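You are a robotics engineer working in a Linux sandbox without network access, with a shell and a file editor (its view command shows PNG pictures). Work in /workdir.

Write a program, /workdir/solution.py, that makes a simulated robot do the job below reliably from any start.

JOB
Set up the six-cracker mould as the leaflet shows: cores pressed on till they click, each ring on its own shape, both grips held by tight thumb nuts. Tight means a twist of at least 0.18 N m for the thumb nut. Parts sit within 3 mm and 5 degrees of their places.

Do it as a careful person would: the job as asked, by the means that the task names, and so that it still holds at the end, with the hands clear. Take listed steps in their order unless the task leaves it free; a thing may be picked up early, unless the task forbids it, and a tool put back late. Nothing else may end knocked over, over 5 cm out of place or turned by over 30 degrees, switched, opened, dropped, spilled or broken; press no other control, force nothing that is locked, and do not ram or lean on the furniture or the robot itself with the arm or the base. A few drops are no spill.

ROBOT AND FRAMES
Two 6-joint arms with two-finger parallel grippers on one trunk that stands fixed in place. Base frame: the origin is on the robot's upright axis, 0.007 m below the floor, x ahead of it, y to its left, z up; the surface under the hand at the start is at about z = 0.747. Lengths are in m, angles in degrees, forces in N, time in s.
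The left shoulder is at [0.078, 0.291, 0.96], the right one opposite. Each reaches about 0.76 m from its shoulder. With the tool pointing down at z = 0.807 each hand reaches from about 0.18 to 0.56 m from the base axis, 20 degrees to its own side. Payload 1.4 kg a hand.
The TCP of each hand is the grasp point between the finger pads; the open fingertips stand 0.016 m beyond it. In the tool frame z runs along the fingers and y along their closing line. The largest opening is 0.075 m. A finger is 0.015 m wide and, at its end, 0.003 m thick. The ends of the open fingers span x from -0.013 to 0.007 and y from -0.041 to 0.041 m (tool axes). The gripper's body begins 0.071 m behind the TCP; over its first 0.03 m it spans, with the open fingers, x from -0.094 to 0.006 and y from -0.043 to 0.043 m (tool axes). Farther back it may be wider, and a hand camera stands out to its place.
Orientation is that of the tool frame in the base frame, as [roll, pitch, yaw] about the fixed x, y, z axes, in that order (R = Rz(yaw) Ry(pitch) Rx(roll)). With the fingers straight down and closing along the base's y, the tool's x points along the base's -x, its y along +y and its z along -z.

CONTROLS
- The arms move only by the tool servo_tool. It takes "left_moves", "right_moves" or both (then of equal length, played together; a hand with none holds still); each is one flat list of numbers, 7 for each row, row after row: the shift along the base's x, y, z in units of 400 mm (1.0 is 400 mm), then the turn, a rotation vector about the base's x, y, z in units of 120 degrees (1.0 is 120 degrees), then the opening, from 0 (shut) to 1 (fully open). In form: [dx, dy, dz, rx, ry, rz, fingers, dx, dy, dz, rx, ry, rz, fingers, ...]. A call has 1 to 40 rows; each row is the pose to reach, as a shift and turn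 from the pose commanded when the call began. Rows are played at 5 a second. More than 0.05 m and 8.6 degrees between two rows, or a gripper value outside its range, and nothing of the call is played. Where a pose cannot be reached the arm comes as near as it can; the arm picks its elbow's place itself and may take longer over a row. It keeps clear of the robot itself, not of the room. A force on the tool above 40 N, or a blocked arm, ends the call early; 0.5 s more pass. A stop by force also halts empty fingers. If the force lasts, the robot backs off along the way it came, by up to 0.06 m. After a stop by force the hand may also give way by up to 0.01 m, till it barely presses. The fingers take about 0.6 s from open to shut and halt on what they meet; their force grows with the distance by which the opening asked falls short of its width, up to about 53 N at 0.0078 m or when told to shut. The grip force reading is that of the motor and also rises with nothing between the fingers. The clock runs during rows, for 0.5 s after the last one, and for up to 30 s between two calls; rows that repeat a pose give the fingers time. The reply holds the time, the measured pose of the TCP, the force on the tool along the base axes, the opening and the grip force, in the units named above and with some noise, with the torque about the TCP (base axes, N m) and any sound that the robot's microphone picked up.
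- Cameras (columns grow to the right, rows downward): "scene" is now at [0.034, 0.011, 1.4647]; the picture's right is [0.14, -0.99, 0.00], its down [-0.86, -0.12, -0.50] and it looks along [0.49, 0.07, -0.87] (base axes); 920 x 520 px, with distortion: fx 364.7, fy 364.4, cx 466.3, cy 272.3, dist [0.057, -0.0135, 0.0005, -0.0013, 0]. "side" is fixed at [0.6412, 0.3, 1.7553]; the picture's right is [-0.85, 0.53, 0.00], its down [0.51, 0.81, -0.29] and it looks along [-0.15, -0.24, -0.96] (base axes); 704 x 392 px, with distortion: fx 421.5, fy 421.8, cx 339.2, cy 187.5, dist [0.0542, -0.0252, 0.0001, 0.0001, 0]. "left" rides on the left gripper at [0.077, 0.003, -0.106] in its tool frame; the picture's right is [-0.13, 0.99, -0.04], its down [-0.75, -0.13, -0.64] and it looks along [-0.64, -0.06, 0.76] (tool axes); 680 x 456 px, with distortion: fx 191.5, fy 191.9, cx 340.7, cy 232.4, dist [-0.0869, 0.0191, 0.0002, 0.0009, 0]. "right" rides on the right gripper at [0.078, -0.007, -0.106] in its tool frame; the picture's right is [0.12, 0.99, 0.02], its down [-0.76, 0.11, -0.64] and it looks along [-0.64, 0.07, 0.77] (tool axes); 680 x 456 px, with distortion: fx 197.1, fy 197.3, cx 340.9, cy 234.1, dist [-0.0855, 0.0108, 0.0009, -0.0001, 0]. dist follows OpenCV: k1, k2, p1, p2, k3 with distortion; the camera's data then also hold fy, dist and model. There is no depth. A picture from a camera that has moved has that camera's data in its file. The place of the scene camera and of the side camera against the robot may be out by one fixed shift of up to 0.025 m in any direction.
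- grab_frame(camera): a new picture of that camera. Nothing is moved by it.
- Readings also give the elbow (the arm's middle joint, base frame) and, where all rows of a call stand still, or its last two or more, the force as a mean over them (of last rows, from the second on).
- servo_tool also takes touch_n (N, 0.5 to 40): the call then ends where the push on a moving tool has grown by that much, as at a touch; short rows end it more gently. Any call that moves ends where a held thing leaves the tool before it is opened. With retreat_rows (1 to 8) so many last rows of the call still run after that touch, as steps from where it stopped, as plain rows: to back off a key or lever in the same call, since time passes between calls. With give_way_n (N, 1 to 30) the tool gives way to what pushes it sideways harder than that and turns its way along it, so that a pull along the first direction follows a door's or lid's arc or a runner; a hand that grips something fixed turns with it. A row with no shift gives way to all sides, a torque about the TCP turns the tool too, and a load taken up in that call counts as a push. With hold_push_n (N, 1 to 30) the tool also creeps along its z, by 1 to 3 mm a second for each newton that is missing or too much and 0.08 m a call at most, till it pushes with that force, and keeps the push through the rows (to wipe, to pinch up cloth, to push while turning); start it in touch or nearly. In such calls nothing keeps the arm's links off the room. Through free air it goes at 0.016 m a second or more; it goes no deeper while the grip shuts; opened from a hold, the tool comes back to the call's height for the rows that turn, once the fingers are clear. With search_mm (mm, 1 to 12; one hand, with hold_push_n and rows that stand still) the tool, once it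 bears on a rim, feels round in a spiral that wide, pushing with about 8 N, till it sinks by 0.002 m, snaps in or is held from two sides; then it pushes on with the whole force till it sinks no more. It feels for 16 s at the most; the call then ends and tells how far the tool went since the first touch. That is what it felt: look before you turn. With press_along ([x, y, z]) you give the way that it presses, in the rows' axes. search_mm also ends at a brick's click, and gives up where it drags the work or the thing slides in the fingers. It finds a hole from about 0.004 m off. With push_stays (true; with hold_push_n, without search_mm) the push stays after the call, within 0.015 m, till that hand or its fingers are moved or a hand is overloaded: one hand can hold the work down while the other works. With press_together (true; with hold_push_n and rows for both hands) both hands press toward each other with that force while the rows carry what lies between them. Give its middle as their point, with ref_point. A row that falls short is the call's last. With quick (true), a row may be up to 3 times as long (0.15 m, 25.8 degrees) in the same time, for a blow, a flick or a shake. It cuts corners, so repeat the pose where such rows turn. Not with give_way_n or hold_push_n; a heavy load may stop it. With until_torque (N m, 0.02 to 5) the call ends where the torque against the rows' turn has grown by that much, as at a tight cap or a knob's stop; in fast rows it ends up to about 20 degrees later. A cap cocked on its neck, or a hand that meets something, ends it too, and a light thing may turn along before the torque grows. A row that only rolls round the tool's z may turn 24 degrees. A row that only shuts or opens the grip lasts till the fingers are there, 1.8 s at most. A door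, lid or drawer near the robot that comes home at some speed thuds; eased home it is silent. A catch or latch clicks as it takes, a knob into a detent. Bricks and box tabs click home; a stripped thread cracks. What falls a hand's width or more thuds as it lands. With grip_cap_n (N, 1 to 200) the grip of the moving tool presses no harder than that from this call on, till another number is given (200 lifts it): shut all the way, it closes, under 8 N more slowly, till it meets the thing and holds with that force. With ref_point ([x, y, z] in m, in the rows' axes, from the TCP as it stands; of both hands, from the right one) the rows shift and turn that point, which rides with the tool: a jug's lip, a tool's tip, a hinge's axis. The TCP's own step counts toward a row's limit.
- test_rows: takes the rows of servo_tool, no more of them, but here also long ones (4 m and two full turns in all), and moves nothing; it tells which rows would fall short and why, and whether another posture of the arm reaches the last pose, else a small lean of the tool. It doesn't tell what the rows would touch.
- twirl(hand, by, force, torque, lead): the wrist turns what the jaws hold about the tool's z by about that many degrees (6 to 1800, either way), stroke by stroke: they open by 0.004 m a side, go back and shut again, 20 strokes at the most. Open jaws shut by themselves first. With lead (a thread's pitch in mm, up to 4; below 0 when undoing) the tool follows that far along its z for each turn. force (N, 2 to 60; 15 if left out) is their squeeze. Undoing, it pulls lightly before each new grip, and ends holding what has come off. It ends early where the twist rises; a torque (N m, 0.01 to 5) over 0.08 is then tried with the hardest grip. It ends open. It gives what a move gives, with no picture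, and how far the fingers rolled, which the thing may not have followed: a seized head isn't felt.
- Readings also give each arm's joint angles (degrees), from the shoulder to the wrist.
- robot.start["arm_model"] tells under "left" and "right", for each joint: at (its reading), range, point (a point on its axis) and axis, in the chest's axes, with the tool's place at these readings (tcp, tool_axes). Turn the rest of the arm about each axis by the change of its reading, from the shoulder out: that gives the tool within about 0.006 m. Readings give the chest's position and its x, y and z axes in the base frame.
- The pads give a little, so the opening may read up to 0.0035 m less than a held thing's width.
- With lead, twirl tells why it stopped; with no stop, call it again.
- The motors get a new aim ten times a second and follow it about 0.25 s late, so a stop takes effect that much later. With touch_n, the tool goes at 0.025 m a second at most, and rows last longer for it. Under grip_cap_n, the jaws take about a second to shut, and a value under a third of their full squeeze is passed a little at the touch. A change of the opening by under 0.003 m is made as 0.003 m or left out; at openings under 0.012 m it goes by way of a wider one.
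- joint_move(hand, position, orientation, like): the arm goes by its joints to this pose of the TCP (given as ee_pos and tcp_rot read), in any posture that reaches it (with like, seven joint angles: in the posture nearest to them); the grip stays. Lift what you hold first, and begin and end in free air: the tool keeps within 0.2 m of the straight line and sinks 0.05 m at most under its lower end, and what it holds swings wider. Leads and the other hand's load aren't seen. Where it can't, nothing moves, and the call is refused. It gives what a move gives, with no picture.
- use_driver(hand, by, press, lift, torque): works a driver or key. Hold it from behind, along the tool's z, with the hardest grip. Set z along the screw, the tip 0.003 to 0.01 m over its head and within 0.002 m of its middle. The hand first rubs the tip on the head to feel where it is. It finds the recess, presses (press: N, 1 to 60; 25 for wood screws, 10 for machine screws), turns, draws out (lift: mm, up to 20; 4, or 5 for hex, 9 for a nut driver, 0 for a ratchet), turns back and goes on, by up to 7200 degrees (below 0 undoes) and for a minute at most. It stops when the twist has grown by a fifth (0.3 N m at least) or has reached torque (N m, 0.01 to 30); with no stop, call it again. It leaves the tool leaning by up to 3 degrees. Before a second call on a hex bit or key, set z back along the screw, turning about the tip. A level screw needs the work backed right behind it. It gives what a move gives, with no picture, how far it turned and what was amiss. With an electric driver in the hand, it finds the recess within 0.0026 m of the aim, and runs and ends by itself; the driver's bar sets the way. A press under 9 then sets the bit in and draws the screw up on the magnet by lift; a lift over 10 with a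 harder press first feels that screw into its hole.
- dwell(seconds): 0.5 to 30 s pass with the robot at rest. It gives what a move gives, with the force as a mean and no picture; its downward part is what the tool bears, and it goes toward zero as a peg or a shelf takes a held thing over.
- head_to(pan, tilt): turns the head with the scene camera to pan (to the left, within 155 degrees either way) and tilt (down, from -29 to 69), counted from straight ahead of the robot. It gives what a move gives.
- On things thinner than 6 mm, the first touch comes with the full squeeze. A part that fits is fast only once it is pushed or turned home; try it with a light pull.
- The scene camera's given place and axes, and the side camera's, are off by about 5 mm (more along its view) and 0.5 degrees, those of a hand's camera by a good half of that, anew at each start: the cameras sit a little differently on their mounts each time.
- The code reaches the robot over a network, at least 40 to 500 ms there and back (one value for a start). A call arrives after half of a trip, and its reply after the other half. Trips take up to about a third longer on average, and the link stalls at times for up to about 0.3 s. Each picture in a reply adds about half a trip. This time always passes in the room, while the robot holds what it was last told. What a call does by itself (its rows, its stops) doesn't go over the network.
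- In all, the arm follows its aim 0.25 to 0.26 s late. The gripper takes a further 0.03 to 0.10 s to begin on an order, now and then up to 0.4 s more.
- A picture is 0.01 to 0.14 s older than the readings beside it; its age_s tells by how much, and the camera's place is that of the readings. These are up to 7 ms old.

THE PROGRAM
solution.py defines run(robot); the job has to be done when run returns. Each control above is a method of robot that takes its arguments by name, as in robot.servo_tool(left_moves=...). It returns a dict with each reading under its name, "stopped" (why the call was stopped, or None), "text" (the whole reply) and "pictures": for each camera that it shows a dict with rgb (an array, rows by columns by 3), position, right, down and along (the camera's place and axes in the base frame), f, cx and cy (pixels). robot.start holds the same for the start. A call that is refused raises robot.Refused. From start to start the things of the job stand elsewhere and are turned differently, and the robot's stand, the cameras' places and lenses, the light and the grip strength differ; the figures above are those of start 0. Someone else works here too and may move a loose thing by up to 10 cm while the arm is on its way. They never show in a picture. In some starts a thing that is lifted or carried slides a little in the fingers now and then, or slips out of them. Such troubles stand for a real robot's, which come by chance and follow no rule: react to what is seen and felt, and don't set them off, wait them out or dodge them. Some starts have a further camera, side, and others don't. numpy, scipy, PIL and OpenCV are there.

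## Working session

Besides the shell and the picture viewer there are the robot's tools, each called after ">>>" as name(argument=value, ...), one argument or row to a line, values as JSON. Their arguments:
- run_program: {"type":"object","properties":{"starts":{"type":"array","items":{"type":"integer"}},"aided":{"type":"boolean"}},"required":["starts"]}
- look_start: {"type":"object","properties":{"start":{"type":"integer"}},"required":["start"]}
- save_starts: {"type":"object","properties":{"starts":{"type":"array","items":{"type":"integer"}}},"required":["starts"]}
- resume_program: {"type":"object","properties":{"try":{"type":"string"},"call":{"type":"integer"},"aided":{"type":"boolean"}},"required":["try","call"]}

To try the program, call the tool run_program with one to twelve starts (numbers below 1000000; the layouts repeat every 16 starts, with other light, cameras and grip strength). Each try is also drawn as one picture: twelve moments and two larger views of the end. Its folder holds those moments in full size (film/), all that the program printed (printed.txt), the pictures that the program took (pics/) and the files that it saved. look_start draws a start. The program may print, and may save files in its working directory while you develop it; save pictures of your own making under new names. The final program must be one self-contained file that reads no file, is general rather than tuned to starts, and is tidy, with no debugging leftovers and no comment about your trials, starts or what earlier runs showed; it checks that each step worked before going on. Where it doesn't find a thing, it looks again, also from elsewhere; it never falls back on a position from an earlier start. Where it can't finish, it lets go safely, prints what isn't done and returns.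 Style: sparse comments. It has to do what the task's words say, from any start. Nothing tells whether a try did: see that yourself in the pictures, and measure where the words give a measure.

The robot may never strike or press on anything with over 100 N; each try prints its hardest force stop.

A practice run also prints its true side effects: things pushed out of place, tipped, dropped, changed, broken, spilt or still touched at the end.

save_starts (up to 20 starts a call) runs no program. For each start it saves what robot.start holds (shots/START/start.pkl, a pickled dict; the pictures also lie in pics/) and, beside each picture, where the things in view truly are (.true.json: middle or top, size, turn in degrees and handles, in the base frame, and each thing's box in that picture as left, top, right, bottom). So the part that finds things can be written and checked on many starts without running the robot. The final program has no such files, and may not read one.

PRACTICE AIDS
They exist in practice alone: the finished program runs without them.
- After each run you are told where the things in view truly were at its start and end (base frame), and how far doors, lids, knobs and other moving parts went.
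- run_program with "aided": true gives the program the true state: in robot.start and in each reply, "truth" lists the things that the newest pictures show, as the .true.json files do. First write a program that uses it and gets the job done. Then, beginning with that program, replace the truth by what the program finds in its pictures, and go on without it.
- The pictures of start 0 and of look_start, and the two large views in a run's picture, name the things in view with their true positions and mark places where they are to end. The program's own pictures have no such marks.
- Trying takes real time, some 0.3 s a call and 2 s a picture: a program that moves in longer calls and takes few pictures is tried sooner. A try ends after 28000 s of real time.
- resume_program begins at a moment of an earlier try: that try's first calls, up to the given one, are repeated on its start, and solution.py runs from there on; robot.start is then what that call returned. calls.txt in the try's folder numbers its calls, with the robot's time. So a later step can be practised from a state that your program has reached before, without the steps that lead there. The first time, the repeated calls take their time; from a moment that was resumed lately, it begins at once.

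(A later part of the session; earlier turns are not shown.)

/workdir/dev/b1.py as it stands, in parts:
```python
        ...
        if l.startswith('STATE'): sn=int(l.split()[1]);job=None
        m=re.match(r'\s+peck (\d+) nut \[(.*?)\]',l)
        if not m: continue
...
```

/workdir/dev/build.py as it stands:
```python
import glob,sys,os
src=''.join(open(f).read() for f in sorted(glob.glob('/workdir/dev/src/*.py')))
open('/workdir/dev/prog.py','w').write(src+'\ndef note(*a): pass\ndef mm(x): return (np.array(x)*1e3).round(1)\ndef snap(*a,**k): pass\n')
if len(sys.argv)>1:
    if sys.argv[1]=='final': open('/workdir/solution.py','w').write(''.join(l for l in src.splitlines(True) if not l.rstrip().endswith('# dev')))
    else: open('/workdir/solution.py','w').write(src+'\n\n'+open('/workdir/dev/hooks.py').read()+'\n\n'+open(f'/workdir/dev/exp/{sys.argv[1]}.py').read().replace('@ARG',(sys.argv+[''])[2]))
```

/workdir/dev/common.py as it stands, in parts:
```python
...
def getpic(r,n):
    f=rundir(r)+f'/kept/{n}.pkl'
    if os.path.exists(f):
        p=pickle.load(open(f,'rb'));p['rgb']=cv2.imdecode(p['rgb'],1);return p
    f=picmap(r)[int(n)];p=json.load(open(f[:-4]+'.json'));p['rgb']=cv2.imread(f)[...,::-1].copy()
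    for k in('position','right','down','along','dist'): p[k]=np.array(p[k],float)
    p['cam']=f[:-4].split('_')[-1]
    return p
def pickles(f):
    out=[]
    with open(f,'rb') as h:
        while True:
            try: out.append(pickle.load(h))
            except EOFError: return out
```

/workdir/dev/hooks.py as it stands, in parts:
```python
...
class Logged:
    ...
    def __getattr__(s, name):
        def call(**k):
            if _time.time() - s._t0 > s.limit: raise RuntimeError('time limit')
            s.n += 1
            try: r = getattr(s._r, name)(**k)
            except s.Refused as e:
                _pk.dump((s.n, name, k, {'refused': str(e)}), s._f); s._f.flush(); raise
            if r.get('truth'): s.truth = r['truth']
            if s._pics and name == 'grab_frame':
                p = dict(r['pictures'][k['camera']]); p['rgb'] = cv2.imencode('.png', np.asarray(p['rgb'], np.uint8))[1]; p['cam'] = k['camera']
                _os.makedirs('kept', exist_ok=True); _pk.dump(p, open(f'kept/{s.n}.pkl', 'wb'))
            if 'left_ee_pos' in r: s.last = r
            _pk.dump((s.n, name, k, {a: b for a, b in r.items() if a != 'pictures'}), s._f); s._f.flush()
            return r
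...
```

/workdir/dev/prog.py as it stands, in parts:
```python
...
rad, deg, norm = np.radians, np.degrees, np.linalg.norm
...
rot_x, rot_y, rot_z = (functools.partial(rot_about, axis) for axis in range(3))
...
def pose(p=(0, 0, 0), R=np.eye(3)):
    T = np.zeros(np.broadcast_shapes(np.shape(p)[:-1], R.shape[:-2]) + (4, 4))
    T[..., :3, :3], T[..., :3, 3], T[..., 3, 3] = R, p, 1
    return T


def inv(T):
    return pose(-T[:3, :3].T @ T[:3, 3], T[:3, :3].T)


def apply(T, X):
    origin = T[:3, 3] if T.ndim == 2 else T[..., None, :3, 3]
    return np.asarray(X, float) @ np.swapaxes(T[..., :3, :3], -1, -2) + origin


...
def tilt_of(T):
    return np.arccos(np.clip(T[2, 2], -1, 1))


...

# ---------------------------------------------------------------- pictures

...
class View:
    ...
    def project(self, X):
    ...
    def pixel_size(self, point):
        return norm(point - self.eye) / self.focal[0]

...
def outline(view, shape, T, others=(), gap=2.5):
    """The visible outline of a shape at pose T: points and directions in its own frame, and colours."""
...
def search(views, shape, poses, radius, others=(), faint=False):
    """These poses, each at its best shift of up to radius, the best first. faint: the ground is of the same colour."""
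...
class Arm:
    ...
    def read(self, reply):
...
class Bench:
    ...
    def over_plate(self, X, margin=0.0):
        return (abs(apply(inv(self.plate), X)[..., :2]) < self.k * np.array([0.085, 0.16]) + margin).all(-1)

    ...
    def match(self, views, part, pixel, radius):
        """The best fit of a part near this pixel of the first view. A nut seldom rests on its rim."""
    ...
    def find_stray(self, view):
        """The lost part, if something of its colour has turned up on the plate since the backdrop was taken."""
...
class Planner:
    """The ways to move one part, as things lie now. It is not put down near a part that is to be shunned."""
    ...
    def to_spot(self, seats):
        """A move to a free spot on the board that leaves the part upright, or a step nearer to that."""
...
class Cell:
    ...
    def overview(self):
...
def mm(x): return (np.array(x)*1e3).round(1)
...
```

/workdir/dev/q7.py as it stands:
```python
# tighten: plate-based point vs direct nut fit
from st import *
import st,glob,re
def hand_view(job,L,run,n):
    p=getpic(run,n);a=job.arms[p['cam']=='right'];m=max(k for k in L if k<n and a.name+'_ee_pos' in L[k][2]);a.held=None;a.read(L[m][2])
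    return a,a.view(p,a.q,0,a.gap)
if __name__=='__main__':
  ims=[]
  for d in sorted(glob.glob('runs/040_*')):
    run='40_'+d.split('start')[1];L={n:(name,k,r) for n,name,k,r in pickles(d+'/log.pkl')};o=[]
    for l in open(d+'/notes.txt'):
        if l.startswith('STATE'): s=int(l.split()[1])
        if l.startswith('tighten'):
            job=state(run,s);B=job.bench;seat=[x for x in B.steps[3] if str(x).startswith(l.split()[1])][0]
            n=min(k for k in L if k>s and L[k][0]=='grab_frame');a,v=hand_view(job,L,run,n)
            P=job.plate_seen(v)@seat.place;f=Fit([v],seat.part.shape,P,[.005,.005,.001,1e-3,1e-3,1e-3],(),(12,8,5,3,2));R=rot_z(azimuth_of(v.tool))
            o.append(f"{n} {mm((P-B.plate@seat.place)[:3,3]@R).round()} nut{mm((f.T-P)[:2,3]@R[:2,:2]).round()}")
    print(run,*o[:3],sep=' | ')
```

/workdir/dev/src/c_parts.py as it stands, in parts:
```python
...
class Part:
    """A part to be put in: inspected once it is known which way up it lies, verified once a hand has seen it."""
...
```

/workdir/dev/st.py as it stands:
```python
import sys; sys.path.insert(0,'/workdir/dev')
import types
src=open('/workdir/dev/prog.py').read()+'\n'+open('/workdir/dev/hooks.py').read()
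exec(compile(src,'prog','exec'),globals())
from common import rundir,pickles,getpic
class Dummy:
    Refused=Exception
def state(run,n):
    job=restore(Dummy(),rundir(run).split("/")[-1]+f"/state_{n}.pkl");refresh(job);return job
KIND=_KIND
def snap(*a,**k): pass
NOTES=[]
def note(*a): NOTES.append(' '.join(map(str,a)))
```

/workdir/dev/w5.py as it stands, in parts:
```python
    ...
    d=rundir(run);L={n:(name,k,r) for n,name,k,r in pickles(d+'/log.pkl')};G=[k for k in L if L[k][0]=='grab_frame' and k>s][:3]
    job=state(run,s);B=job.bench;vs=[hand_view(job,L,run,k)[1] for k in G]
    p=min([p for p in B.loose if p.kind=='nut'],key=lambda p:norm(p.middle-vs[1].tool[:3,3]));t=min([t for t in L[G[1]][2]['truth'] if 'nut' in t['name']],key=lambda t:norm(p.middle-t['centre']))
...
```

```bash
cd /workdir; for s in 201 202 203 204 196 194; do echo "== $s"; grep -E "^(DROP|stray|GIVEN|TROUBLE|DRAG)" runs/054_start$s/notes.txt | grep -v "on purpose" | sed -e "s/\['.*//" -e 's/  */ /g' | cut -c1-110 | awk '{k=$1 $2 $3 $4; if ($1=="TROUBLE") k=$3 $4 $5 $6; if (k!=p) print; p=k}' | head -42; done
```

```text
== 201
DROP 437 green [569. 88. 784.] on plate [ 26.1 105.1 17.3] tilt 42
stray green ring [576.1 84.8 776.7] area 666 score 0.73
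DROP 566 green [ 541. -138. 781.] on plate [ 7.5 -122.1 14.3] tilt 20
stray green ring [ 546.4 -140.3 776.7] area 511 score 0.87
DROP 653 grip [455. 110. 780.] on plate [-88.6 122.2 13.3] tilt 25
stray grip [456.9 110.9 776.7] area 1626 score 0.94
DROP 695 grip [441. 116. 767.] on plate [-102.9 127.6 0.3] tilt 13
stray grip [451.3 117.7 776.7] area 1124 score 0.86
DROP 738 grip [441. 122. 767.] on plate [-103.2 133.8 0.3] tilt 13
stray grip [450.9 124. 776.7] area 1131 score 0.84
DROP 833 nut [ 480. -153. 787.] on plate [ -52.6 -139.3 20.3] tilt 0
stray nut [ 490.9 -159.1 776.7] area 123 score 0.95
DROP 887 nut [ 453. -263. 749.] on plate [ -74.8 -250.4 -17.7] tilt 180
DROP 915 nut [535. 217. 749.] on plate [-13. 232.6 -17.7] tilt 180
DROP 1165 nut [456. 83. 766.] on plate [-86.2 95.7 -0.7] tilt 180
stray nut [457.8 79. 776.7] area 189 score 0.73
== 202
TROUBLE 503 there is no room to take a pink ring 
DROP 614 grip [ 515. -188. 785.] on plate [ -14.1 -112.8 10.3] tilt 90
stray grip [ 514. -190.4 784.7] area 569 score 0.74
TROUBLE 639 the hand does not get to a grip 
stray grip [ 514.1 -194.4 784.7] area 590 score 0.80
TROUBLE 661 the hand does not get to a grip 
stray grip [ 514.4 -196.1 784.7] area 566 score 0.89
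TROUBLE 685 the hand does not get to a grip 
stray grip [ 513.8 -204.4 784.7] area 570 score 0.86
DROP 706 grip [478. 80. 780.] on plate [-79.2 149.8 5.3] tilt 17
stray grip [471.3 80.4 784.7] area 1189 score 0.94
TROUBLE 719 a grip is not where it was seen 
stray grip [471.5 80.4 784.7] area 1181 score 0.96
stray grip [474.6 77.3 784.7] area 1186 score 0.96
DROP 763 grip [567. 134. 762.] on plate [ 3.8 212.7 -12.7] tilt 180
stray grip [ 513.7 -204.5 784.7] area 569 score 0.87
TROUBLE 788 the hand does not get to a grip 
stray grip [ 514.3 -204.3 784.7] area 564 score 0.86
TROUBLE 822 there is no room to take a grip 
TROUBLE 864 the fingers did not close on a grip 
GIVEN UP 940 grip
== 203
DROP 534 grip [439. 227. 787.] on plate [-42.8 120.9 12.5] tilt 14
stray grip [440.5 228.5 784.5] area 807 score 0.93
DROP 562 grip [518. -9. 784.] on plate [ -19.5 -126.7 9.5] tilt 90
stray grip [437.4 228.4 784.5] area 818 score 0.94
TROUBLE 576 a grip is not where it was seen 
stray grip [437.5 228.4 784.5] area 808 score 0.93
stray grip [440.7 228.5 784.5] area 805 score 0.95
TROUBLE 592 a grip is not where it was seen 
stray grip [437. 228.5 784.5] area 817 score 0.96
stray grip [437.7 228.5 784.5] area 809 score 0.94
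TROUBLE 608 a grip is not where it was seen 
stray grip [437.1 228.4 784.5] area 805 score 0.94
stray grip [437.5 228.4 784.5] area 812 score 0.96
TROUBLE 624 a grip is not where it was seen 
stray grip [436.6 228.5 784.5] area 805 score 0.95
stray grip [440.4 228.6 784.5] area 805 score 0.95
TROUBLE 640 a grip is not where it was seen 
GIVEN UP 642 grip
== 204
TROUBLE 89 there is no room to take a core 
DROP 234 core [ 415. -146. 755.] on plate [-106.1 -49.1 -13.1] tilt 90
DROP 264 core [ 406. -263. 755.] on plate [ -99.1 -166.2 -13.1] tilt 90
DROP 292 core [472. 1. 774.] on plate [-69.6 104.3 5.9] tilt 0
stray core [459.1 -0.6 778.1] area 156 score 0.89
TROUBLE 303 a core is not where it was seen 
stray core [461.6 -0.4 778.1] area 154 score 0.90
TROUBLE 312 a core is not where it was seen 
stray core [461.5 -0.4 778.1] area 155 score 0.92
TROUBLE 321 a core is not where it was seen 
stray core [461.6 -0.4 778.1] area 153 score 0.90
DROP 358 core [472. 1. 774.] on plate [-69.6 104.3 5.9] tilt 0
DROP 414 core [482. 23. 770.] on plate [-62.8 127.4 1.9] tilt 90
stray core [466.1 13.5 778.1] area 145 score 0.87
TROUBLE 425 a core is not where it was seen 
stray core [466.1 13.3 778.1] area 149 score 0.86
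TROUBLE 638 a core is not where it was seen 
GIVEN UP 798 core
TROUBLE 812 a core is not where it was seen 
DRAG 888 core [ 646.2 -504.9 749.5] cost inf False
TROUBLE 888 no part for the far middle core can be had 
TROUBLE 902 a core is not where it was seen 
== 196
DROP 354 core [520. 4. 785.] on plate [ -0.2 -52.4 4. ] tilt 0
stray core [503.1 3.6 791. ] area 168 score 0.77
DROP 409 core [407. 69. 766.] on plate [-124.4 -12.9 -15. ] tilt 90
stray core [503.1 3.7 791. ] area 171 score 0.77
stray core [503.3 3.5 791. ] area 168 score 0.78
DRAG 476 core [516. 3.2 774. ] cost 0.5 ('right', [[512.9, 3.2, 805.3], [551.9, 3.2, 805.3]], 0, np.float64(29
stray core [478.2 22.2 791. ] area 235 score 0.63
TROUBLE 488 a core is not where it was seen 
stray core [480.9 16.5 791. ] area 239 score 0.64
TROUBLE 497 a core is not where it was seen 
stray core [481. 16.8 791. ] area 239 score 0.67
DRAG 506 core [490.3 31.1 771.9] cost 0.5 ('left', [[488.5, 31.1, 803.1], [527.5, 31.1, 803.1]], 0, np.float64
stray core [479.1 23.5 791. ] area 245 score 0.73
TROUBLE 519 a core is not where it was seen 
stray core [479. 23.5 791. ] area 245 score 0.71
TROUBLE 545 a core is not where it was seen 
DRAG 581 core [ 517.1 -376.1 759.4] cost inf False
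TROUBLE 581 no part for the far middle core can be had 
GIVEN UP 586 core
DROP 605 pink [387. 53. 776.] on plate [-140.7 -32.8 -5. ] tilt 156
TROUBLE 672 the near middle pink ring is not home 
stray pink ring [492.2 82.5 791. ] area 31 score 0.22
TROUBLE 680 the near middle pink ring is out of reach 
stray pink ring [492.3 82.5 791. ] area 31 score 0.22
TROUBLE 684 the near middle pink ring is out of reach 
stray pink ring [492.3 82.5 791. ] area 31 score 0.22
TROUBLE 688 the near middle pink ring is out of reach 
stray pink ring [492.3 82.5 791. ] area 31 score 0.22
DROP 715 green [492. -16. 788.] on plate [-23.5 -77.8 7. ] tilt 10
stray pink ring [503.9 104.6 791. ] area 28 score 0.21
stray pink ring [489.6 83.6 791. ] area 27 score 0.19
TROUBLE 758 a green ring is not where it was seen 
stray pink ring [489.5 83.6 791. ] area 27 score 0.19
stray pink ring [489.6 83.6 791. ] area 27 score 0.19
stray pink ring [504.1 105.1 791. ] area 41 score 0.28
stray pink ring [492.5 83.4 791. ] area 28 score 0.19
stray pink ring [512.1 77.5 791. ] area 49 score 0.24
stray pink ring [492.4 83.5 791. ] area 29 score 0.20
stray pink ring [492.3 83.5 791. ] area 29 score 0.20
stray pink ring [492.4 83.5 791. ] area 29 score 0.20
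stray pink ring [492.5 83.4 791. ] area 28 score 0.19
stray pink ring [492.3 83.5 791. ] area 29 score 0.20
== 194
DROP 214 core [274. 509. 759.] on plate [-114.6 187.4 -10.5] tilt 0
DROP 338 core [499. 413. 772.] on plate [ 2. -27.6 2.5] tilt 90
stray core [485.9 405.2 779.5] area 160 score 0.65
TROUBLE 349 a core is not where it was seen 
stray core [489.9 417.7 779.5] area 158 score 0.69
TROUBLE 358 a core is not where it was seen 
stray core [482.2 409.7 779.5] area 156 score 0.77
TROUBLE 367 a core is not where it was seen 
stray core [485.8 405.2 779.5] area 164 score 0.62
TROUBLE 437 a core is not where it was seen 
TROUBLE 469 a place cannot be looked at 
GIVEN UP 475 core
DROP 518 pink [387. 517. 777.] on plate [-21.7 123.4 7.5] tilt 7
stray pink ring [386.3 518.6 779.5] area 351 score 0.92
DROP 560 pink [442. 408. 777.] on plate [-46. 3.9 7.5] tilt 10
stray pink ring [441.3 408.4 779.5] area 428 score 0.70
DROP 644 yellow [381. 514. 792.] on plate [-28.4 124.7 22.5] tilt 90
stray yellow ring [387.2 522.6 779.5] area 304 score 0.89
DROP 758 grip [382. 528. 781.] on plate [-19. 134.8 11.5] tilt 90
stray grip [384.2 533. 779.5] area 442 score 0.84
TROUBLE 783 the hand does not get to a grip 
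stray grip [383.8 533.2 779.5] area 446 score 0.84
TROUBLE 807 the hand does not get to a grip 
stray grip [390.9 525.8 779.5] area 624 score 0.83
TROUBLE 824 the fingers did not close on a grip 
stray grip [390.7 530.7 779.5] area 639 score 0.81
stray grip [390.6 530.5 779.5] area 640 score 0.83
TROUBLE 879 there is no room to take a grip 
stray grip [390.7 530.4 779.5] area 640 score 0.82
TROUBLE 890 there is no room to take a grip 
stray grip [390.7 530.6 779.5] area 639 score 0.83
DRAG 901 grip [388.5 527. 784.1] cost 0.0 ('left', [[388.6, 526.7, 820.8], [427.6, 526.7, 820.8]], -255, np.fl
stray grip [398. 527. 779.5] area 577 score 0.93
TROUBLE 932 there is no room to take a grip 
TROUBLE 946 the fingers did not close on a grip 
GIVEN UP 1002 grip
```

```bash
cd /workdir && sed -n '/^def outline/,$p' dev/src/b_vision.py && cat dev/sn.py | head -20
```

```text
def outline(view, shape, T, others=(), gap=2.5):
    """The visible outline of a shape at pose T: points and directions in its own frame, and colours."""
    eye = apply(inv(T), view.eye)
    parts = []
    for prism in shape:
        size = view.pixel_size(apply(T, prism.centre))
        X, out = prism.silhouette(eye, max(gap * size, min(prism.radius / 12, 0.006)))
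        if prism.wall:
            keep = np.isinf(prism.hit(eye, X + 1.5 * size * out))
            X, out = X[keep], out[keep]
        parts.append((X, out * size, np.full(len(X), prism.colour, object), np.full(len(X), id(prism))))
    X, out, colours, owners = (np.concatenate(p) for p in zip(*parts))
    world = apply(T, X - out)
    sight = world - view.eye
    keep = np.ones(len(X), bool)
    for other, place in [(shape, T), *others]:
        local, local_eye = apply(inv(place), world), apply(inv(place), view.eye)
        for prism in other:
            aside = norm(np.cross(apply(place, prism.centre) - view.eye, sight), axis=1)
            near = (aside < prism.radius * norm(sight, axis=1)) & (owners != id(prism))
            if near.any():
                keep[near] &= prism.hit(local_eye, local[near]) > 1
    return X[keep], out[keep], colours[keep]


def contrast(view, edge, T, shifts=np.zeros((1, 3)), depth=1.5):
    """How well an outline parts its colour from the rest, for each shift; and the share that is in view."""
    X, out, colours = edge
    total, seen = np.zeros(len(shifts)), np.zeros(len(shifts))
    for colour in set(colours):
        own = colours == colour
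        inner, outer = (view.project(apply(T, X[own] + s * depth * out[own]) + shifts[:, None]) for s in (-1, 1))
        visible = view.sees(inner) & view.sees(outer)
        like = view.likeness(colour)
        total += ((view.sample(like, inner) - view.sample(like, outer)) * visible).sum(1)
        seen += visible.sum(1)
    return total / np.maximum(seen, 0.5 * len(X) + 1), seen / (len(X) + 1e-9)


def crispness(view, edge, T, shifts=np.zeros((1, 3))):
    """For each shift, the share of an outline along which the picture has an edge of whatever colours."""
    X, out, _ = edge
    at = view.project(apply(T, X + np.array([-5, -2, 2, 5])[:, None, None, None] * out) + shifts[:, None])
    light, seen = np.log(view.sample(view.rgb, at) + 8), view.sees(at).all(0)
    within, across, beyond = norm(np.diff(gaussian_filter1d(light, 1.5, axis=2), axis=0), axis=3)
    return (seen & (across > 1.5 * np.maximum(within, beyond) + 0.03)).sum(1) / (seen.sum(1) + 5)


def disc(radius, step, heights=(0,)):
    axis = np.arange(-np.ceil(radius / step), np.ceil(radius / step) + 1) * step
    return np.array([(x, y, z) for x in axis for y in axis for z in heights if np.hypot(x, y) <= radius + step / 2])


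def search(views, shape, poses, radius, others=(), faint=False):
    """These poses, each at its best shift of up to radius, the best first. faint: the ground is of the same colour."""
    size = views[0].pixel_size(poses[0][:3, 3])
    step = max(1.5 * size, radius / 10)
    shifts = disc(radius, step, (0, -0.002, 0.002, -0.004, 0.004) if len(views) > 1 else (0,))
    found, depth = [], max(1.5, 0.8 * step / size)
    for T in poses:
        scores = np.mean([contrast(v, outline(v, shape, T, others, 4), T, shifts, depth)[0] for v in views], 0)
        if faint:
            edges = np.mean([crispness(v, outline(v, shape, T, others), T, shifts) for v in views], 0)
            scores = 0.3 * scores + 0.7 * edges
        found.append((scores.max(), shifted(T, shifts[scores.argmax()])))
    return sorted(found, key=lambda f: -f[0])


def find_edges(view, edge, T, reach):
    """Looks for the true edge across each point of an outline, up to reach pixels away."""
    X, out, colours = edge
    at = view.project(apply(T, X))
    tangent = 0.1 * np.cross(out, X - apply(inv(T), view.eye)) / norm(T[:3, 3] - view.eye)
    along = view.project(apply(T, X + tangent)) - at
    across = np.c_[along[:, 1], -along[:, 0]] / (norm(along, axis=1, keepdims=True) + 1e-12)
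    across *= np.sign(((view.project(apply(T, X + out)) - at) * across).sum(1))[:, None]
    steps = np.arange(-reach - 5, reach + 5.1, 0.5)
    lines = at[:, None] + steps[:, None] * across[:, None]
    like = np.zeros(lines.shape[:2])
    for colour in set(colours):
        like[colours == colour] = view.sample(view.likeness(colour), lines[colours == colour])
    sums = np.cumsum(like, 1)
    middle = np.arange(10, len(steps) - 10)
    drop = (sums[:, middle - 1] - sums[:, middle - 6] - sums[:, middle + 5] + sums[:, middle]) / 5
    best = (drop * (1 - 0.3 * (steps[middle] / reach) ** 2)).argmax(1)
    rows = np.arange(len(X))
    near = middle[best][:, None] + np.arange(-10, 11)
    window = lines[rows[:, None], near]
    rgb = view.sample(view.rgb, window) ** GAMMA * 255 ** (1 - GAMMA)

    # The edge is placed by the part of the inner colour that shading of the outer one cannot produce.
    inner, outer = rgb[:, 4:7].mean(1), rgb[:, -6:-2].mean(1) + 1
    shade = outer / norm(outer, axis=1, keepdims=True)
    brighter = ((inner - outer) * shade).sum(1, keepdims=True) * shade
    hue = inner - outer - brighter
    signal = hue + brighter / (1 + (norm(hue, axis=1, keepdims=True) / 6) ** 4)
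    slope = -gaussian_filter1d(np.einsum("nsc,nc->ns", rgb, signal), 1.6, order=1, mode="nearest")
    peak = slope[:, 6:-6].argmax(1) + 6
    before, top, after = (slope[rows, peak + i] for i in (-1, 0, 1))
    where = steps[near[rows, peak]] + 0.25 * (after - before) / np.maximum(2 * top - before - after, 1e-6)
    good = (drop[rows, best] > 0.35) & view.sees(window[:, 6:-6]).all(1) & (top >= np.maximum(before, after))
    return X[good], (at + where[:, None] * across)[good], across[good]


def twisted(T, d):
    return pose(T[:3, 3] + d[:3], rot(d[3:]) @ T[:3, :3])


def difference(A, B):
    return np.r_[A[:3, 3] - B[:3, 3], rotvec(A[:3, :3] @ B[:3, :3].T)]


class Fit:
    """Pose of a shape fitted to the edges in some views, held near T by sigma (shifts, then turns, in these axes).

    Blur and shade move all edges in or out alike; that swell is fitted too, so that it does not pass for distance."""

    def __init__(self, views, shape, T, sigma, others=(), reaches=(5, 3, 2), axes=np.eye(3)):
        scaled = np.kron(np.eye(2), axes) / sigma
        prior, stiffness, swell = T, block_diag(scaled @ scaled.T, SWELL), 0.0
        for reach in reaches:
            edges = [outline(view, shape, T, others) for view in views]
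            marks = [find_edges(view, edge, T, reach) for view, edge in zip(views, edges)]

            def misses(P):
                return swell + np.concatenate([((view.project(apply(P, X)) - at) * across).sum(1)
                                               for view, (X, at, across) in zip(views, marks)])

            for _ in range(3):
                miss = misses(T)
                slopes = [(misses(twisted(T, 1e-5 * d)) - miss) / 1e-5 for d in np.eye(6)]
                J = np.stack(slopes + [np.ones(len(miss))], 1)
                weight = 1 / (1 + (miss / (0.25 * reach)) ** 2) / (0.5 * reach) ** 2
                normal = J.T @ (J * weight[:, None])
                gradient = J.T @ (weight * miss) + stiffness @ np.r_[difference(T, prior), swell]
                step = -np.linalg.solve(normal + stiffness, gradient)
                T, swell = twisted(T, step[:6]), swell + step[6]
        self.T, self.information = T, normal[:6, :6]
        self.swell = swell  # dev
        self.count = int((abs(miss) < 0.8).sum())
        self.share = self.count / (sum(len(edge[0]) for edge in edges) + 1e-9)
        scores, seen = np.array([contrast(v, edge, T) for v, edge in zip(views, edges)])[..., 0].T
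        self.found = self.share / (seen.mean() + 1e-9)
        worst = scores[seen > 0.4].min(initial=1)
        self.merit = min((scores.mean() + self.share / max(seen.mean(), 0.5)) / 2, 0.15 + worst)
# sn.py RUN lo hi [labels,] [cols] -> dev/t.png
from common import *
import sys
run=rundir(sys.argv[1]);lo,hi=int(sys.argv[2]),int(sys.argv[3]);labs=sys.argv[4].split(',') if len(sys.argv)>4 and sys.argv[4]!='-' else None;cols=int(sys.argv[5]) if len(sys.argv)>5 else 6
ims=[]
for f in sorted(glob.glob(run+'/snaps/*.jpg')):
    _,n,l=os.path.basename(f)[:-4].split('_')
    if lo<=int(n)<=hi and (l in labs if labs else l not in('survey','sweep')): ims.append(cv2.imread(f))
ims=ims[:48];S=max(i.shape[0] for i in ims);ims=[cv2.resize(i,(S,S)) for i in ims];cols=min(cols,len(ims))
while len(ims)%cols: ims.append(np.zeros((S,S,3),np.uint8))
cv2.imwrite('/workdir/dev/t.png',np.vstack([np.hstack(ims[j:j+cols]) for j in range(0,len(ims),cols)]))
```

```bash
cd /workdir && cat > dev/x1.py <<'EOF'
# drop cases of a run: cases(run_no) -> (run, state, overview n, kind, truth centre, tilt, looks)
from q7 import *
import st
def cases(no):
    for d in sorted(glob.glob(f'runs/0{no}_*')):
        run=f'{no}_'+d.split('start')[1];L={n:(name,k,r) for n,name,k,r in pickles(d+'/log.pkl')}
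        for l in open(d+'/notes.txt'):
            if l.startswith('DROP'):
                n,kind=int(l.split()[1]),l.split()[2];c=np.array(re.search(r'\[(.*?)\]',l)[1].split(),float)/1e3
                looks=[k for k in L if k>n and L[k][0]=='grab_frame'][:2]
                yield run,L,n,kind,c,int(l.split()[-1]),looks
def head_view(job,L,run,n):
    p=getpic(run,n)
    class R:
        Refused=Exception
        def grab_frame(s,camera): return {'pictures':{'scene':p}}
    m=max(k for k in L if k<n and 'left_ee_pos' in L[k][2])
    for a in job.arms: a.held=None;a.read(L[m][2])
    job.robot=R();job.park=lambda a:None
    return job.overview()
def crop(v,c,h,S=200,items=(),label=''):
    u=v.project(c);x0,y0=int(u[0])-h,int(u[1])-h;k=S/(2*h)
    im=np.pad(v.rgb[...,::-1].astype(np.uint8),((600,600),(600,600),(0,0)))[y0+600:y0+2*h+600,x0+600:x0+2*h+600];im=cv2.resize(im,(S,S),interpolation=cv2.INTER_CUBIC)
    for (shape,T),col in zip(items,[(255,255,0),(255,0,255),(0,0,255)]):
        for w in (v.project(apply(T,outline(v,shape,T,gap=2.0)[0]))-[x0,y0]+.5)*k-.5: cv2.circle(im,tuple((w*16).astype(int)),8,col,-1,cv2.LINE_AA,4)
    cv2.putText(im,label,(3,14),0,0.45,(0,255,0),1,cv2.LINE_AA);return im
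def sheet(ims,cols):
    while len(ims)%cols: ims.append(np.zeros_like(ims[0]))
    cv2.imwrite('/workdir/dev/t.png',np.vstack([np.hstack(ims[j:j+cols]) for j in range(0,len(ims),cols)]))
if __name__=='__main__':
    ims=[]
    for run,L,n,kind,c,tilt,looks in cases(sys.argv[1]):
        if f'{run[3:]}:{n}' not in sys.argv[2:]: continue
        job=state(run,n-1)
        for m in looks:
            a,v=hand_view(job,L,run,m);r=Part(kind,1,None).body.radius
            ims.append(crop(v,c,int((r*1.1+0.025)/v.pixel_size(c)),220,label=f'{run[3:]}:{n} {kind} {tilt}'))
    sheet(ims,6)
EOF
python3 dev/x1.py 54 202:614 203:534 203:562 194:758 204:292 204:414 196:354 194:338 196:715
```

```text
Traceback (most recent call last):
  File "/workdir/dev/x1.py", line 34, in <module>
    job=state(run,n-1)
  File "/workdir/dev/st.py", line 9, in state
    job=restore(Dummy(),rundir(run).split("/")[-1]+f"/state_{n}.pkl");refresh(job);return job
  File "prog", line 2569, in restore
FileNotFoundError: [Errno 2] No such file or directory: '/workdir/runs/054_start194/state_337.pkl'
```

```bash
cd /workdir && ls runs/054_start194/state_* | tr '\n' ' ' | sed 's/runs.054_start194.state_//g' && python3 - <<'EOF'
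s=open('/workdir/dev/x1.py').read()
s=s.replace("""            if l.startswith('DROP'):""","""            if l.startswith('STATE'): s=int(l.split()[1])
            if l.startswith('DROP'):""").replace("yield run,L,n,kind","yield run,L,s,n,kind").replace("for run,L,n,kind,c","for run,L,s,n,kind,c").replace("state(run,n-1)","state(run,s)")
open('/workdir/dev/x1.py','w').write(s)
EOF
python3 dev/x1.py 54 202:614 203:534 203:562 194:758 204:292 204:414 196:354 194:338 196:715 && echo drawn
```

```text
106.pkl 173.pkl 212.pkl 221.pkl 249.pkl 278.pkl 336.pkl 345.pkl 354.pkl 363.pkl 386.pkl 39.pkl 433.pkl 445.pkl 457.pkl 469.pkl 473.pkl 481.pkl 502.pkl 516.pkl 525.pkl 558.pkl 567.pkl 607.pkl 628.pkl 642.pkl 651.pkl 696.pkl 718.pkl 742.pkl 756.pkl 765.pkl 788.pkl 812.pkl 832.pkl 871.pkl 884.pkl 895.pkl 909.pkl 937.pkl 954.pkl 971.pkl 988.pkl drawn
```

View /workdir/dev/t.png

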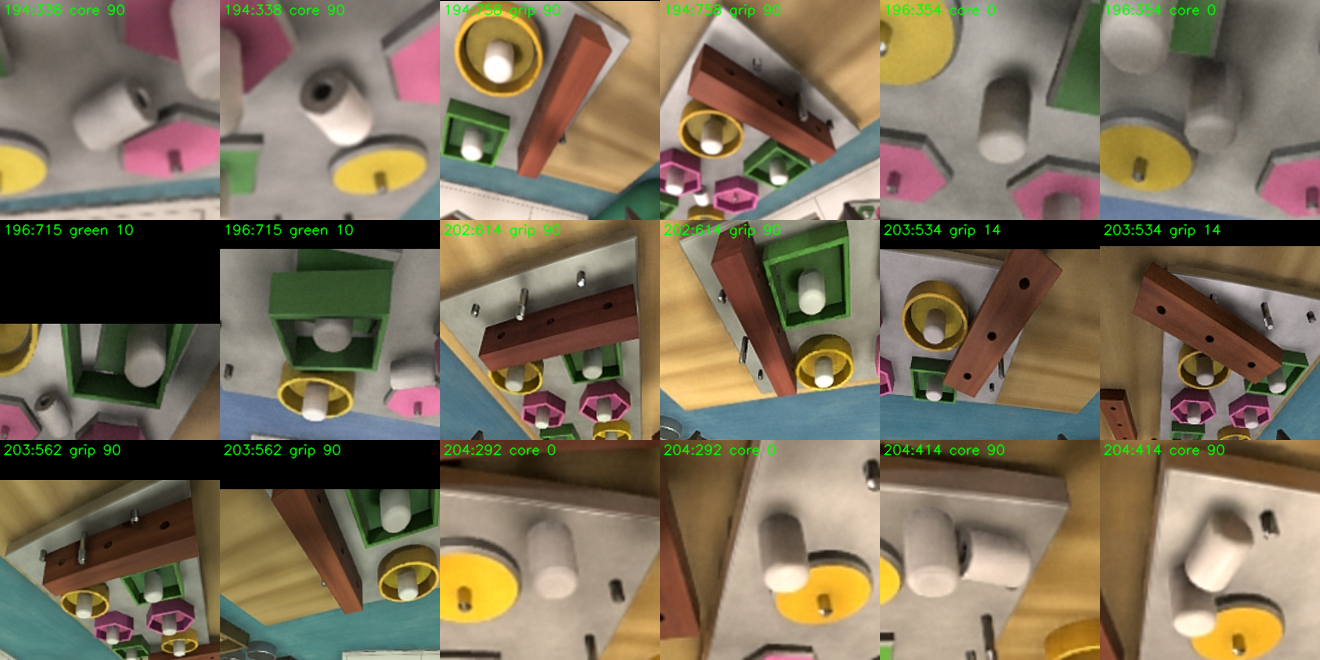

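```bash
cd /workdir && cat > dev/x2.py <<'EOF'
from x1 import *
def offset(job,L,n):
    T=[t for t in L[n][2]['truth'] if t['name'] in KIND];B=job.bench
    d=[min((p.middle-t['centre'] for p in B.parts if p.kind==KIND[t['name']]),key=norm) for t in T if any(p.kind==KIND[t['name']] and p.seat and norm(p.middle-t['centre'])<0.02 for p in B.parts)]
    d=d or [min((p.middle-t['centre'] for p in B.parts if p.kind==KIND[t['name']]),key=norm) for t in T]
    return np.median(d,0)
if __name__=='__main__':
  ims=[]
  for run,L,s,n,kind,c,tilt,looks in cases(sys.argv[1]):
    if f'{run[3:]}:{n}' not in sys.argv[2:]: continue
    job=state(run,s);B=job.bench;d=offset(job,L,n);c=c+d;v=head_view(job,L,run,n);print(run,n,mm(d),mm(apply(inv(B.plate),c)),B.k)
    w=copy.copy(v);w.rgb=B.backdrop;ims+=[crop(w,c,30,160),crop(v,c,30,160)]
    ch=np.log((v.rgb+8)/(B.backdrop+8));w.rgb=np.clip(128+300*(ch-np.median(ch,(0,1))),0,255);ims.append(crop(w,c,30,160))
  sheet(ims,6)
EOF
python3 dev/x2.py 54 204:292 204:414 196:354 194:338
```

```text
54_194 338 [1.7 1.6 0.2] [  4.4 -27.4   2.7] 1.053138519382518
54_196 354 [-1.9  1.8  1.9] [ -2.5 -51.    5.9] 0.990588947098098
54_204 292 [ 2.6 -0.2  0.7] [-67.  104.4   6.6] 0.9506250352795914
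54_204 414 [ 2.1 -0.2  0.7] [-60.7 127.5   2.6] 0.9506250352795914
```

View /workdir/dev/t.png

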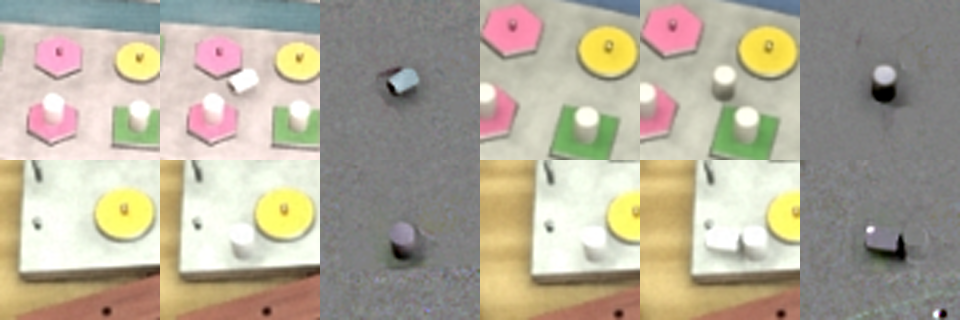

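```bash
cd /workdir && cat > dev/x3.py <<'EOF'
from x2 import *
ims=[]
for no in sys.argv[1].split(','):
 for run,L,s,n,kind,c,tilt,looks in cases(no):
    if len(sys.argv)>2 and f'{run[3:]}:{n}' not in sys.argv[2:] and kind not in sys.argv[2:]: continue
    job=state(run,s);B=job.bench;c=c+offset(job,L,n);v=head_view(job,L,run,n)
    if not B.over_plate(c,0.03): continue
    B.lost=kind;B.parts=[p for p in B.parts if not(p.kind==kind and not p.seat and not p.guesses and B.over_plate(p.middle))];t0=_time.time();p=B.find_stray(v)
    if not p: print(run,n,kind,'no stray',mm(apply(inv(B.plate),c)));continue
    B.parts.append(p);e0=p.middle-c;t1=_time.time()
    vs=[hand_view(job,L,run,m)[1] for m in looks];f=B.match(vs,p,vs[0].project(p.middle),0.008)
    if not f: print(run,n,kind,'no fit');continue
    t2=_time.time();p.T=f.T;p.inspected=p.verified=True
    if p.small and tilt==0 and not p.upright: p.T=p.T@pose(R=rot_x(np.pi))
    f2=B.match(vs[:1],p,vs[0].project(p.middle),0.007)
    m=Planner(B,job.hands,p).to_spot([x for x in B.seats if x.kind==kind and not x.part])
    print(run,n,kind,'head',mm(e0).round(),'hand',mm(f.T[:3,3]-c).round(),'tilt %d/%d merit %.2f'%(deg(tilt_of(f.T)),tilt,f.merit),'single',f2 and (mm((f2.T-f.T)[:2,3]).round().tolist(),round(f2.merit,2)),'cost %.1f'%m.cost,'t %.0f %.0f'%(t1-t0,t2-t1))
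    r=p.body.radius;ims+=[crop(w,c,int((r*1.1+0.02)/w.pixel_size(c)),160,[(p.shape,f.T)],f'{run[3:]}:{n}') for w in vs]
sheet(ims,8)
EOF
python3 dev/build.py; python3 dev/x3.py 54 2>&1 | sed 's/np.float64//; s/  */ /g'
```

```text
Traceback (most recent call last):
 File "/workdir/dev/x3.py", line 8, in <module>
 B.lost=kind;B.parts=[p for p in B.parts if not(p.kind==kind and not p.seat and not p.guesses and B.over_plate(p.middle))];t0=_time.time();p=B.find_stray(v)
 ^^^^^
NameError: name '_time' is not defined
```

```bash
cd /workdir && sed -i 's/_time\.time/time.time/g; s/^ims=\[\]/import time;ims=[]/' dev/x3.py && python3 dev/x3.py 54 2>&1 | sed 's/np.float64//; s/  */ /g'
```

```text
54_194 214 core no stray [-112.1 187.7 -10.3]
54_194 338 core head [-11. 3. 7.] hand [ 5. 5. -4.] tilt 60/90 merit 0.26 single ([0.0, -0.0], (0.32)) cost 5.5 t 0 11
54_194 518 pink head [-3. -1. 2.] hand [-2. -1. 0.] tilt 7/7 merit 0.91 single ([0.0, 1.0], (0.92)) cost 0.6 t 0 4
54_194 560 pink head [-3. -2. 2.] hand [-1. -1. 1.] tilt 9/10 merit 0.67 single ([0.0, 1.0], (0.68)) cost 0.3 t 0 4
54_194 644 yellow head [ 3. 7. -13.] hand [-2. -2. 0.] tilt 91/90 merit 0.54 single ([0.0, 2.0], (0.84)) cost 2.5 t 0 3
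54_194 758 grip head [-0. 3. -1.] hand [-3. -2. 2.] tilt 89/90 merit 0.62 single ([0.0, 1.0], (0.77)) cost 0.9 t 1 2
54_196 354 core head [-15. -2. 4.] hand [ 14. -5. -13.] tilt 15/0 merit 0.16 single ([-0.0, -0.0], (0.16)) cost inf t 0 10
54_196 715 green head [-2. 0. 1.] hand [ 9. 0. -17.] tilt 78/10 merit 0.58 single ([0.0, 0.0], (0.75)) cost inf t 0 5
54_196 1196 pink head [-0. 0. 2.] hand [-1. -0. -0.] tilt 10/10 merit 0.70 single ([-0.0, -0.0], (0.8)) cost 1.4 t 0 6
54_201 437 green head [ 6. -2. -9.] hand [ 1. 0. -0.] tilt 42/42 merit 0.79 single ([0.0, -0.0], (0.77)) cost 1.0 t 0 3
54_201 566 green head [ 4. -1. -6.] hand [-2. 1. 1.] tilt 19/20 merit 0.76 single ([0.0, 1.0], (0.82)) cost 0.5 t 0 5
54_201 653 grip head [ 0. 2. -4.] hand [-2. 1. 2.] tilt 24/25 merit 0.72 single ([1.0, -0.0], (0.88)) cost 0.3 t 2 2
54_201 695 grip head [-36. -10. 8.] hand [-0. 0. 1.] tilt 13/13 merit 0.85 single ([0.0, 0.0], (0.89)) cost inf t 2 2
54_201 738 grip no stray [-101.5 132.7 1.5]
54_201 833 nut head [ 7. -2. -11.] hand [ 25. -7. -24.] tilt 14/0 merit 0.68 single None cost inf t 0 2
54_201 1165 nut head [ 1. -3. 10.] hand [-1. 0. -4.] tilt 7/180 merit 0.54 single ([1.0, 0.0], (0.55)) cost 0.7 t 0 2
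54_202 614 grip head [23. -4. -0.] hand [-1. -0. 3.] tilt 89/90 merit 0.70 single ([-0.0, 1.0], (0.92)) cost 3.7 t 2 2
54_202 706 grip head [-5. 2. 5.] hand [0. 1. 3.] tilt 35/17 merit 0.75 single ([-1.0, 1.0], (0.81)) cost 3.9 t 2 3
54_203 534 grip head [-2. 1. -3.] hand [-0. 0. 0.] tilt 14/14 merit 0.82 single ([0.0, 0.0], (0.85)) cost inf t 1 2
54_203 562 grip head [22. 2. -0.] hand [-2. 0. 2.] tilt 87/90 merit 0.66 single ([-0.0, 1.0], (0.85)) cost 0.9 t 1 2
54_204 234 core no stray [-103.4 -48.7 -12.4]
54_204 264 core no stray [ -96.2 -165.8 -12.4]
54_204 292 core head [-13. -1. 3.] hand [ 1. -1. -0.] tilt 14/0 merit 0.28 single ([2.0, 0.0], (0.08)) cost 0.2 t 0 6
54_204 358 core no stray [-67.2 104.3 6.6]
54_204 414 core head [-18. -9. 7.] hand [-14. -3. 21.] tilt 97/90 merit 0.22 single ([3.0, -1.0], (0.22)) cost 1.0 t 0 8
```

View /workdir/dev/t.png

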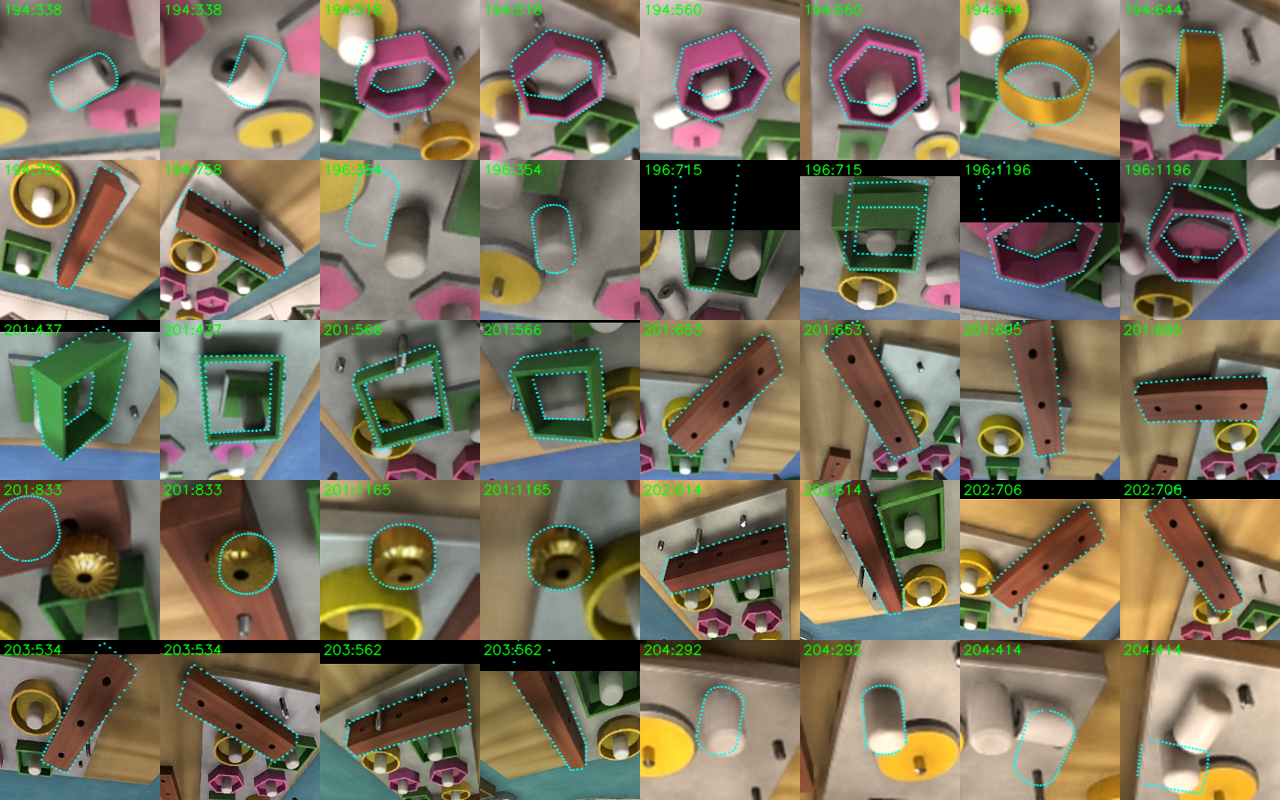

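```bash
cd /workdir && grep -n "def hand_pose" -A14 dev/src/*.py | cut -d- -f3- ; grep -n "def mesh" -A4 dev/src/*.py | cut -d- -f3-; grep -n "def likeness" -A12 dev/src/b_vision.py | cut -d- -f2-; grep -n "    def read" -A16 dev/src/d_arm.py | cut -d- -f2-; grep -n "    def land" -A22 dev/src/d_arm.py | cut -d- -f2-
```

```text
dev/src/a_geometry.py:89:def hand_pose(point, azimuth, lean, roll=0.0):
    """The hand that pinches at a point: fingers leaning towards the azimuth, camera behind them. Takes arrays."""
    angles = np.stack(np.broadcast_arrays(azimuth, np.pi - lean, roll), -1)
    R = Rotation.from_euler("ZYZ", angles.reshape(-1, 3)).as_matrix().reshape(angles.shape + (3,))
    return pose(point - R @ PINCH, R)


def azimuth_of(T):
    return angle_of(T[:, 1]) - np.pi / 2


# ---------------------------------------------------------------- arm kinematics

JOINT_MIN = rad([-120, -45, 24, -87, -87, -117])
JOINT_MAX = rad([120, 115, 160, 87, 87, 117])
dev/src/a_geometry.py:70:def mesh(*axes):
    return [values.ravel() for values in np.meshgrid(*axes)]


def angle_of(v):
164:    def likeness(self, colour):
        """For each pixel, from 0 to 1, how much it has that colour."""
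        if self.bins is None:
            cell = np.clip(chroma(self.rgb, self.palette.white) / CHROMA_STEP + CHROMA_BINS / 2, 0, CHROMA_BINS - 1)
            self.bins = cell[..., 0].astype(int) * CHROMA_BINS + cell[..., 1].astype(int)
        if colour not in self.maps:
            self.maps[colour] = self.palette.tables[colour][self.bins]
            if colour == "white":
                self.maps[colour] *= np.clip(self.rgb[..., 1] / 20 - 1, 0, 1)
        return self.maps[colour]

    def repaint(self):
        self.maps, self.bins = {}, None
64:    def read(self, reply):
        def value(key):
            return np.array(reply[f"{self.name}_{key}"], float)

        q = rad(np.delete(value("joint angles"), 2) - [0, 0, 0, 0, 90, 0])
        T = pose(value("ee_pos"), Rotation.from_euler("xyz", value("tcp_rot"), degrees=True).as_matrix())
        weight = np.array([10.0, 10, 10, 1, 1, 1])
        A = np.vstack([jacobian(self.side, q, T[:3, 3]) * weight[:, None], np.eye(6)])
        b = np.r_[weight * difference(T, forward(self.side, q)), np.zeros(6)]
        self.q = q + np.linalg.lstsq(A, b, rcond=None)[0]
        self.gap, self.twist = float(value("finger_gap")), value("torque")[2]
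        self.sounds += [line for line in reply["text"].splitlines() if line.startswith("heard")]
        if self.held:
            self.held.T = self.tool @ self.hold

    @property
    def drive(self):
180:    def land(self, T, height=0.03, free=False):
        """Comes straight down to a pose, allowing for the joints' friction. free: it meets nothing there."""
        self.reset_aim()
        way = np.clip(self.descent(self.solve(T)) / (2 * self.lag), -1, 1)
        goal = self.solve(T, way)
        path = self.line(self.aim, self.above(goal, height), 0.1, 2)
        path += [self.above(goal, h) + way * self.lag for h in np.linspace(height, 0, int(height / 0.0075 + 1.5))[1:]]
        servo({self: path})
        if free:
            self.lag = np.clip(self.lag + 0.15 * way * (goal - self.q), 0.4 * SLIDING_LAG, 1.8 * SLIDING_LAG)

    def rise(self, height):
        self.reset_aim()
        way = np.clip(self.descent(self.q) / (2 * self.lag), -1, 1)
        path = [self.above(self.q, h) - way * self.lag for h in np.linspace(0, height, int(height / 0.01 + 2))[1:]]
        servo({self: self.line(self.aim, path[0]) + path[1:]})

    def pushing(self, q, force):
        """The aim at which the arm, held up at q, pushes with this force; with less, if that aim is in its body."""
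        aims = q + np.linspace(1, 0.3, 15)[:, None] * (force @ self.pinch_jacobian(q) / STIFFNESS)
        return aims[(body_clearance(self.side, aims, self.gap) > 0.004).argmax()]

    def bear(self, q, force, speed=0.1, may_stop=False):
```

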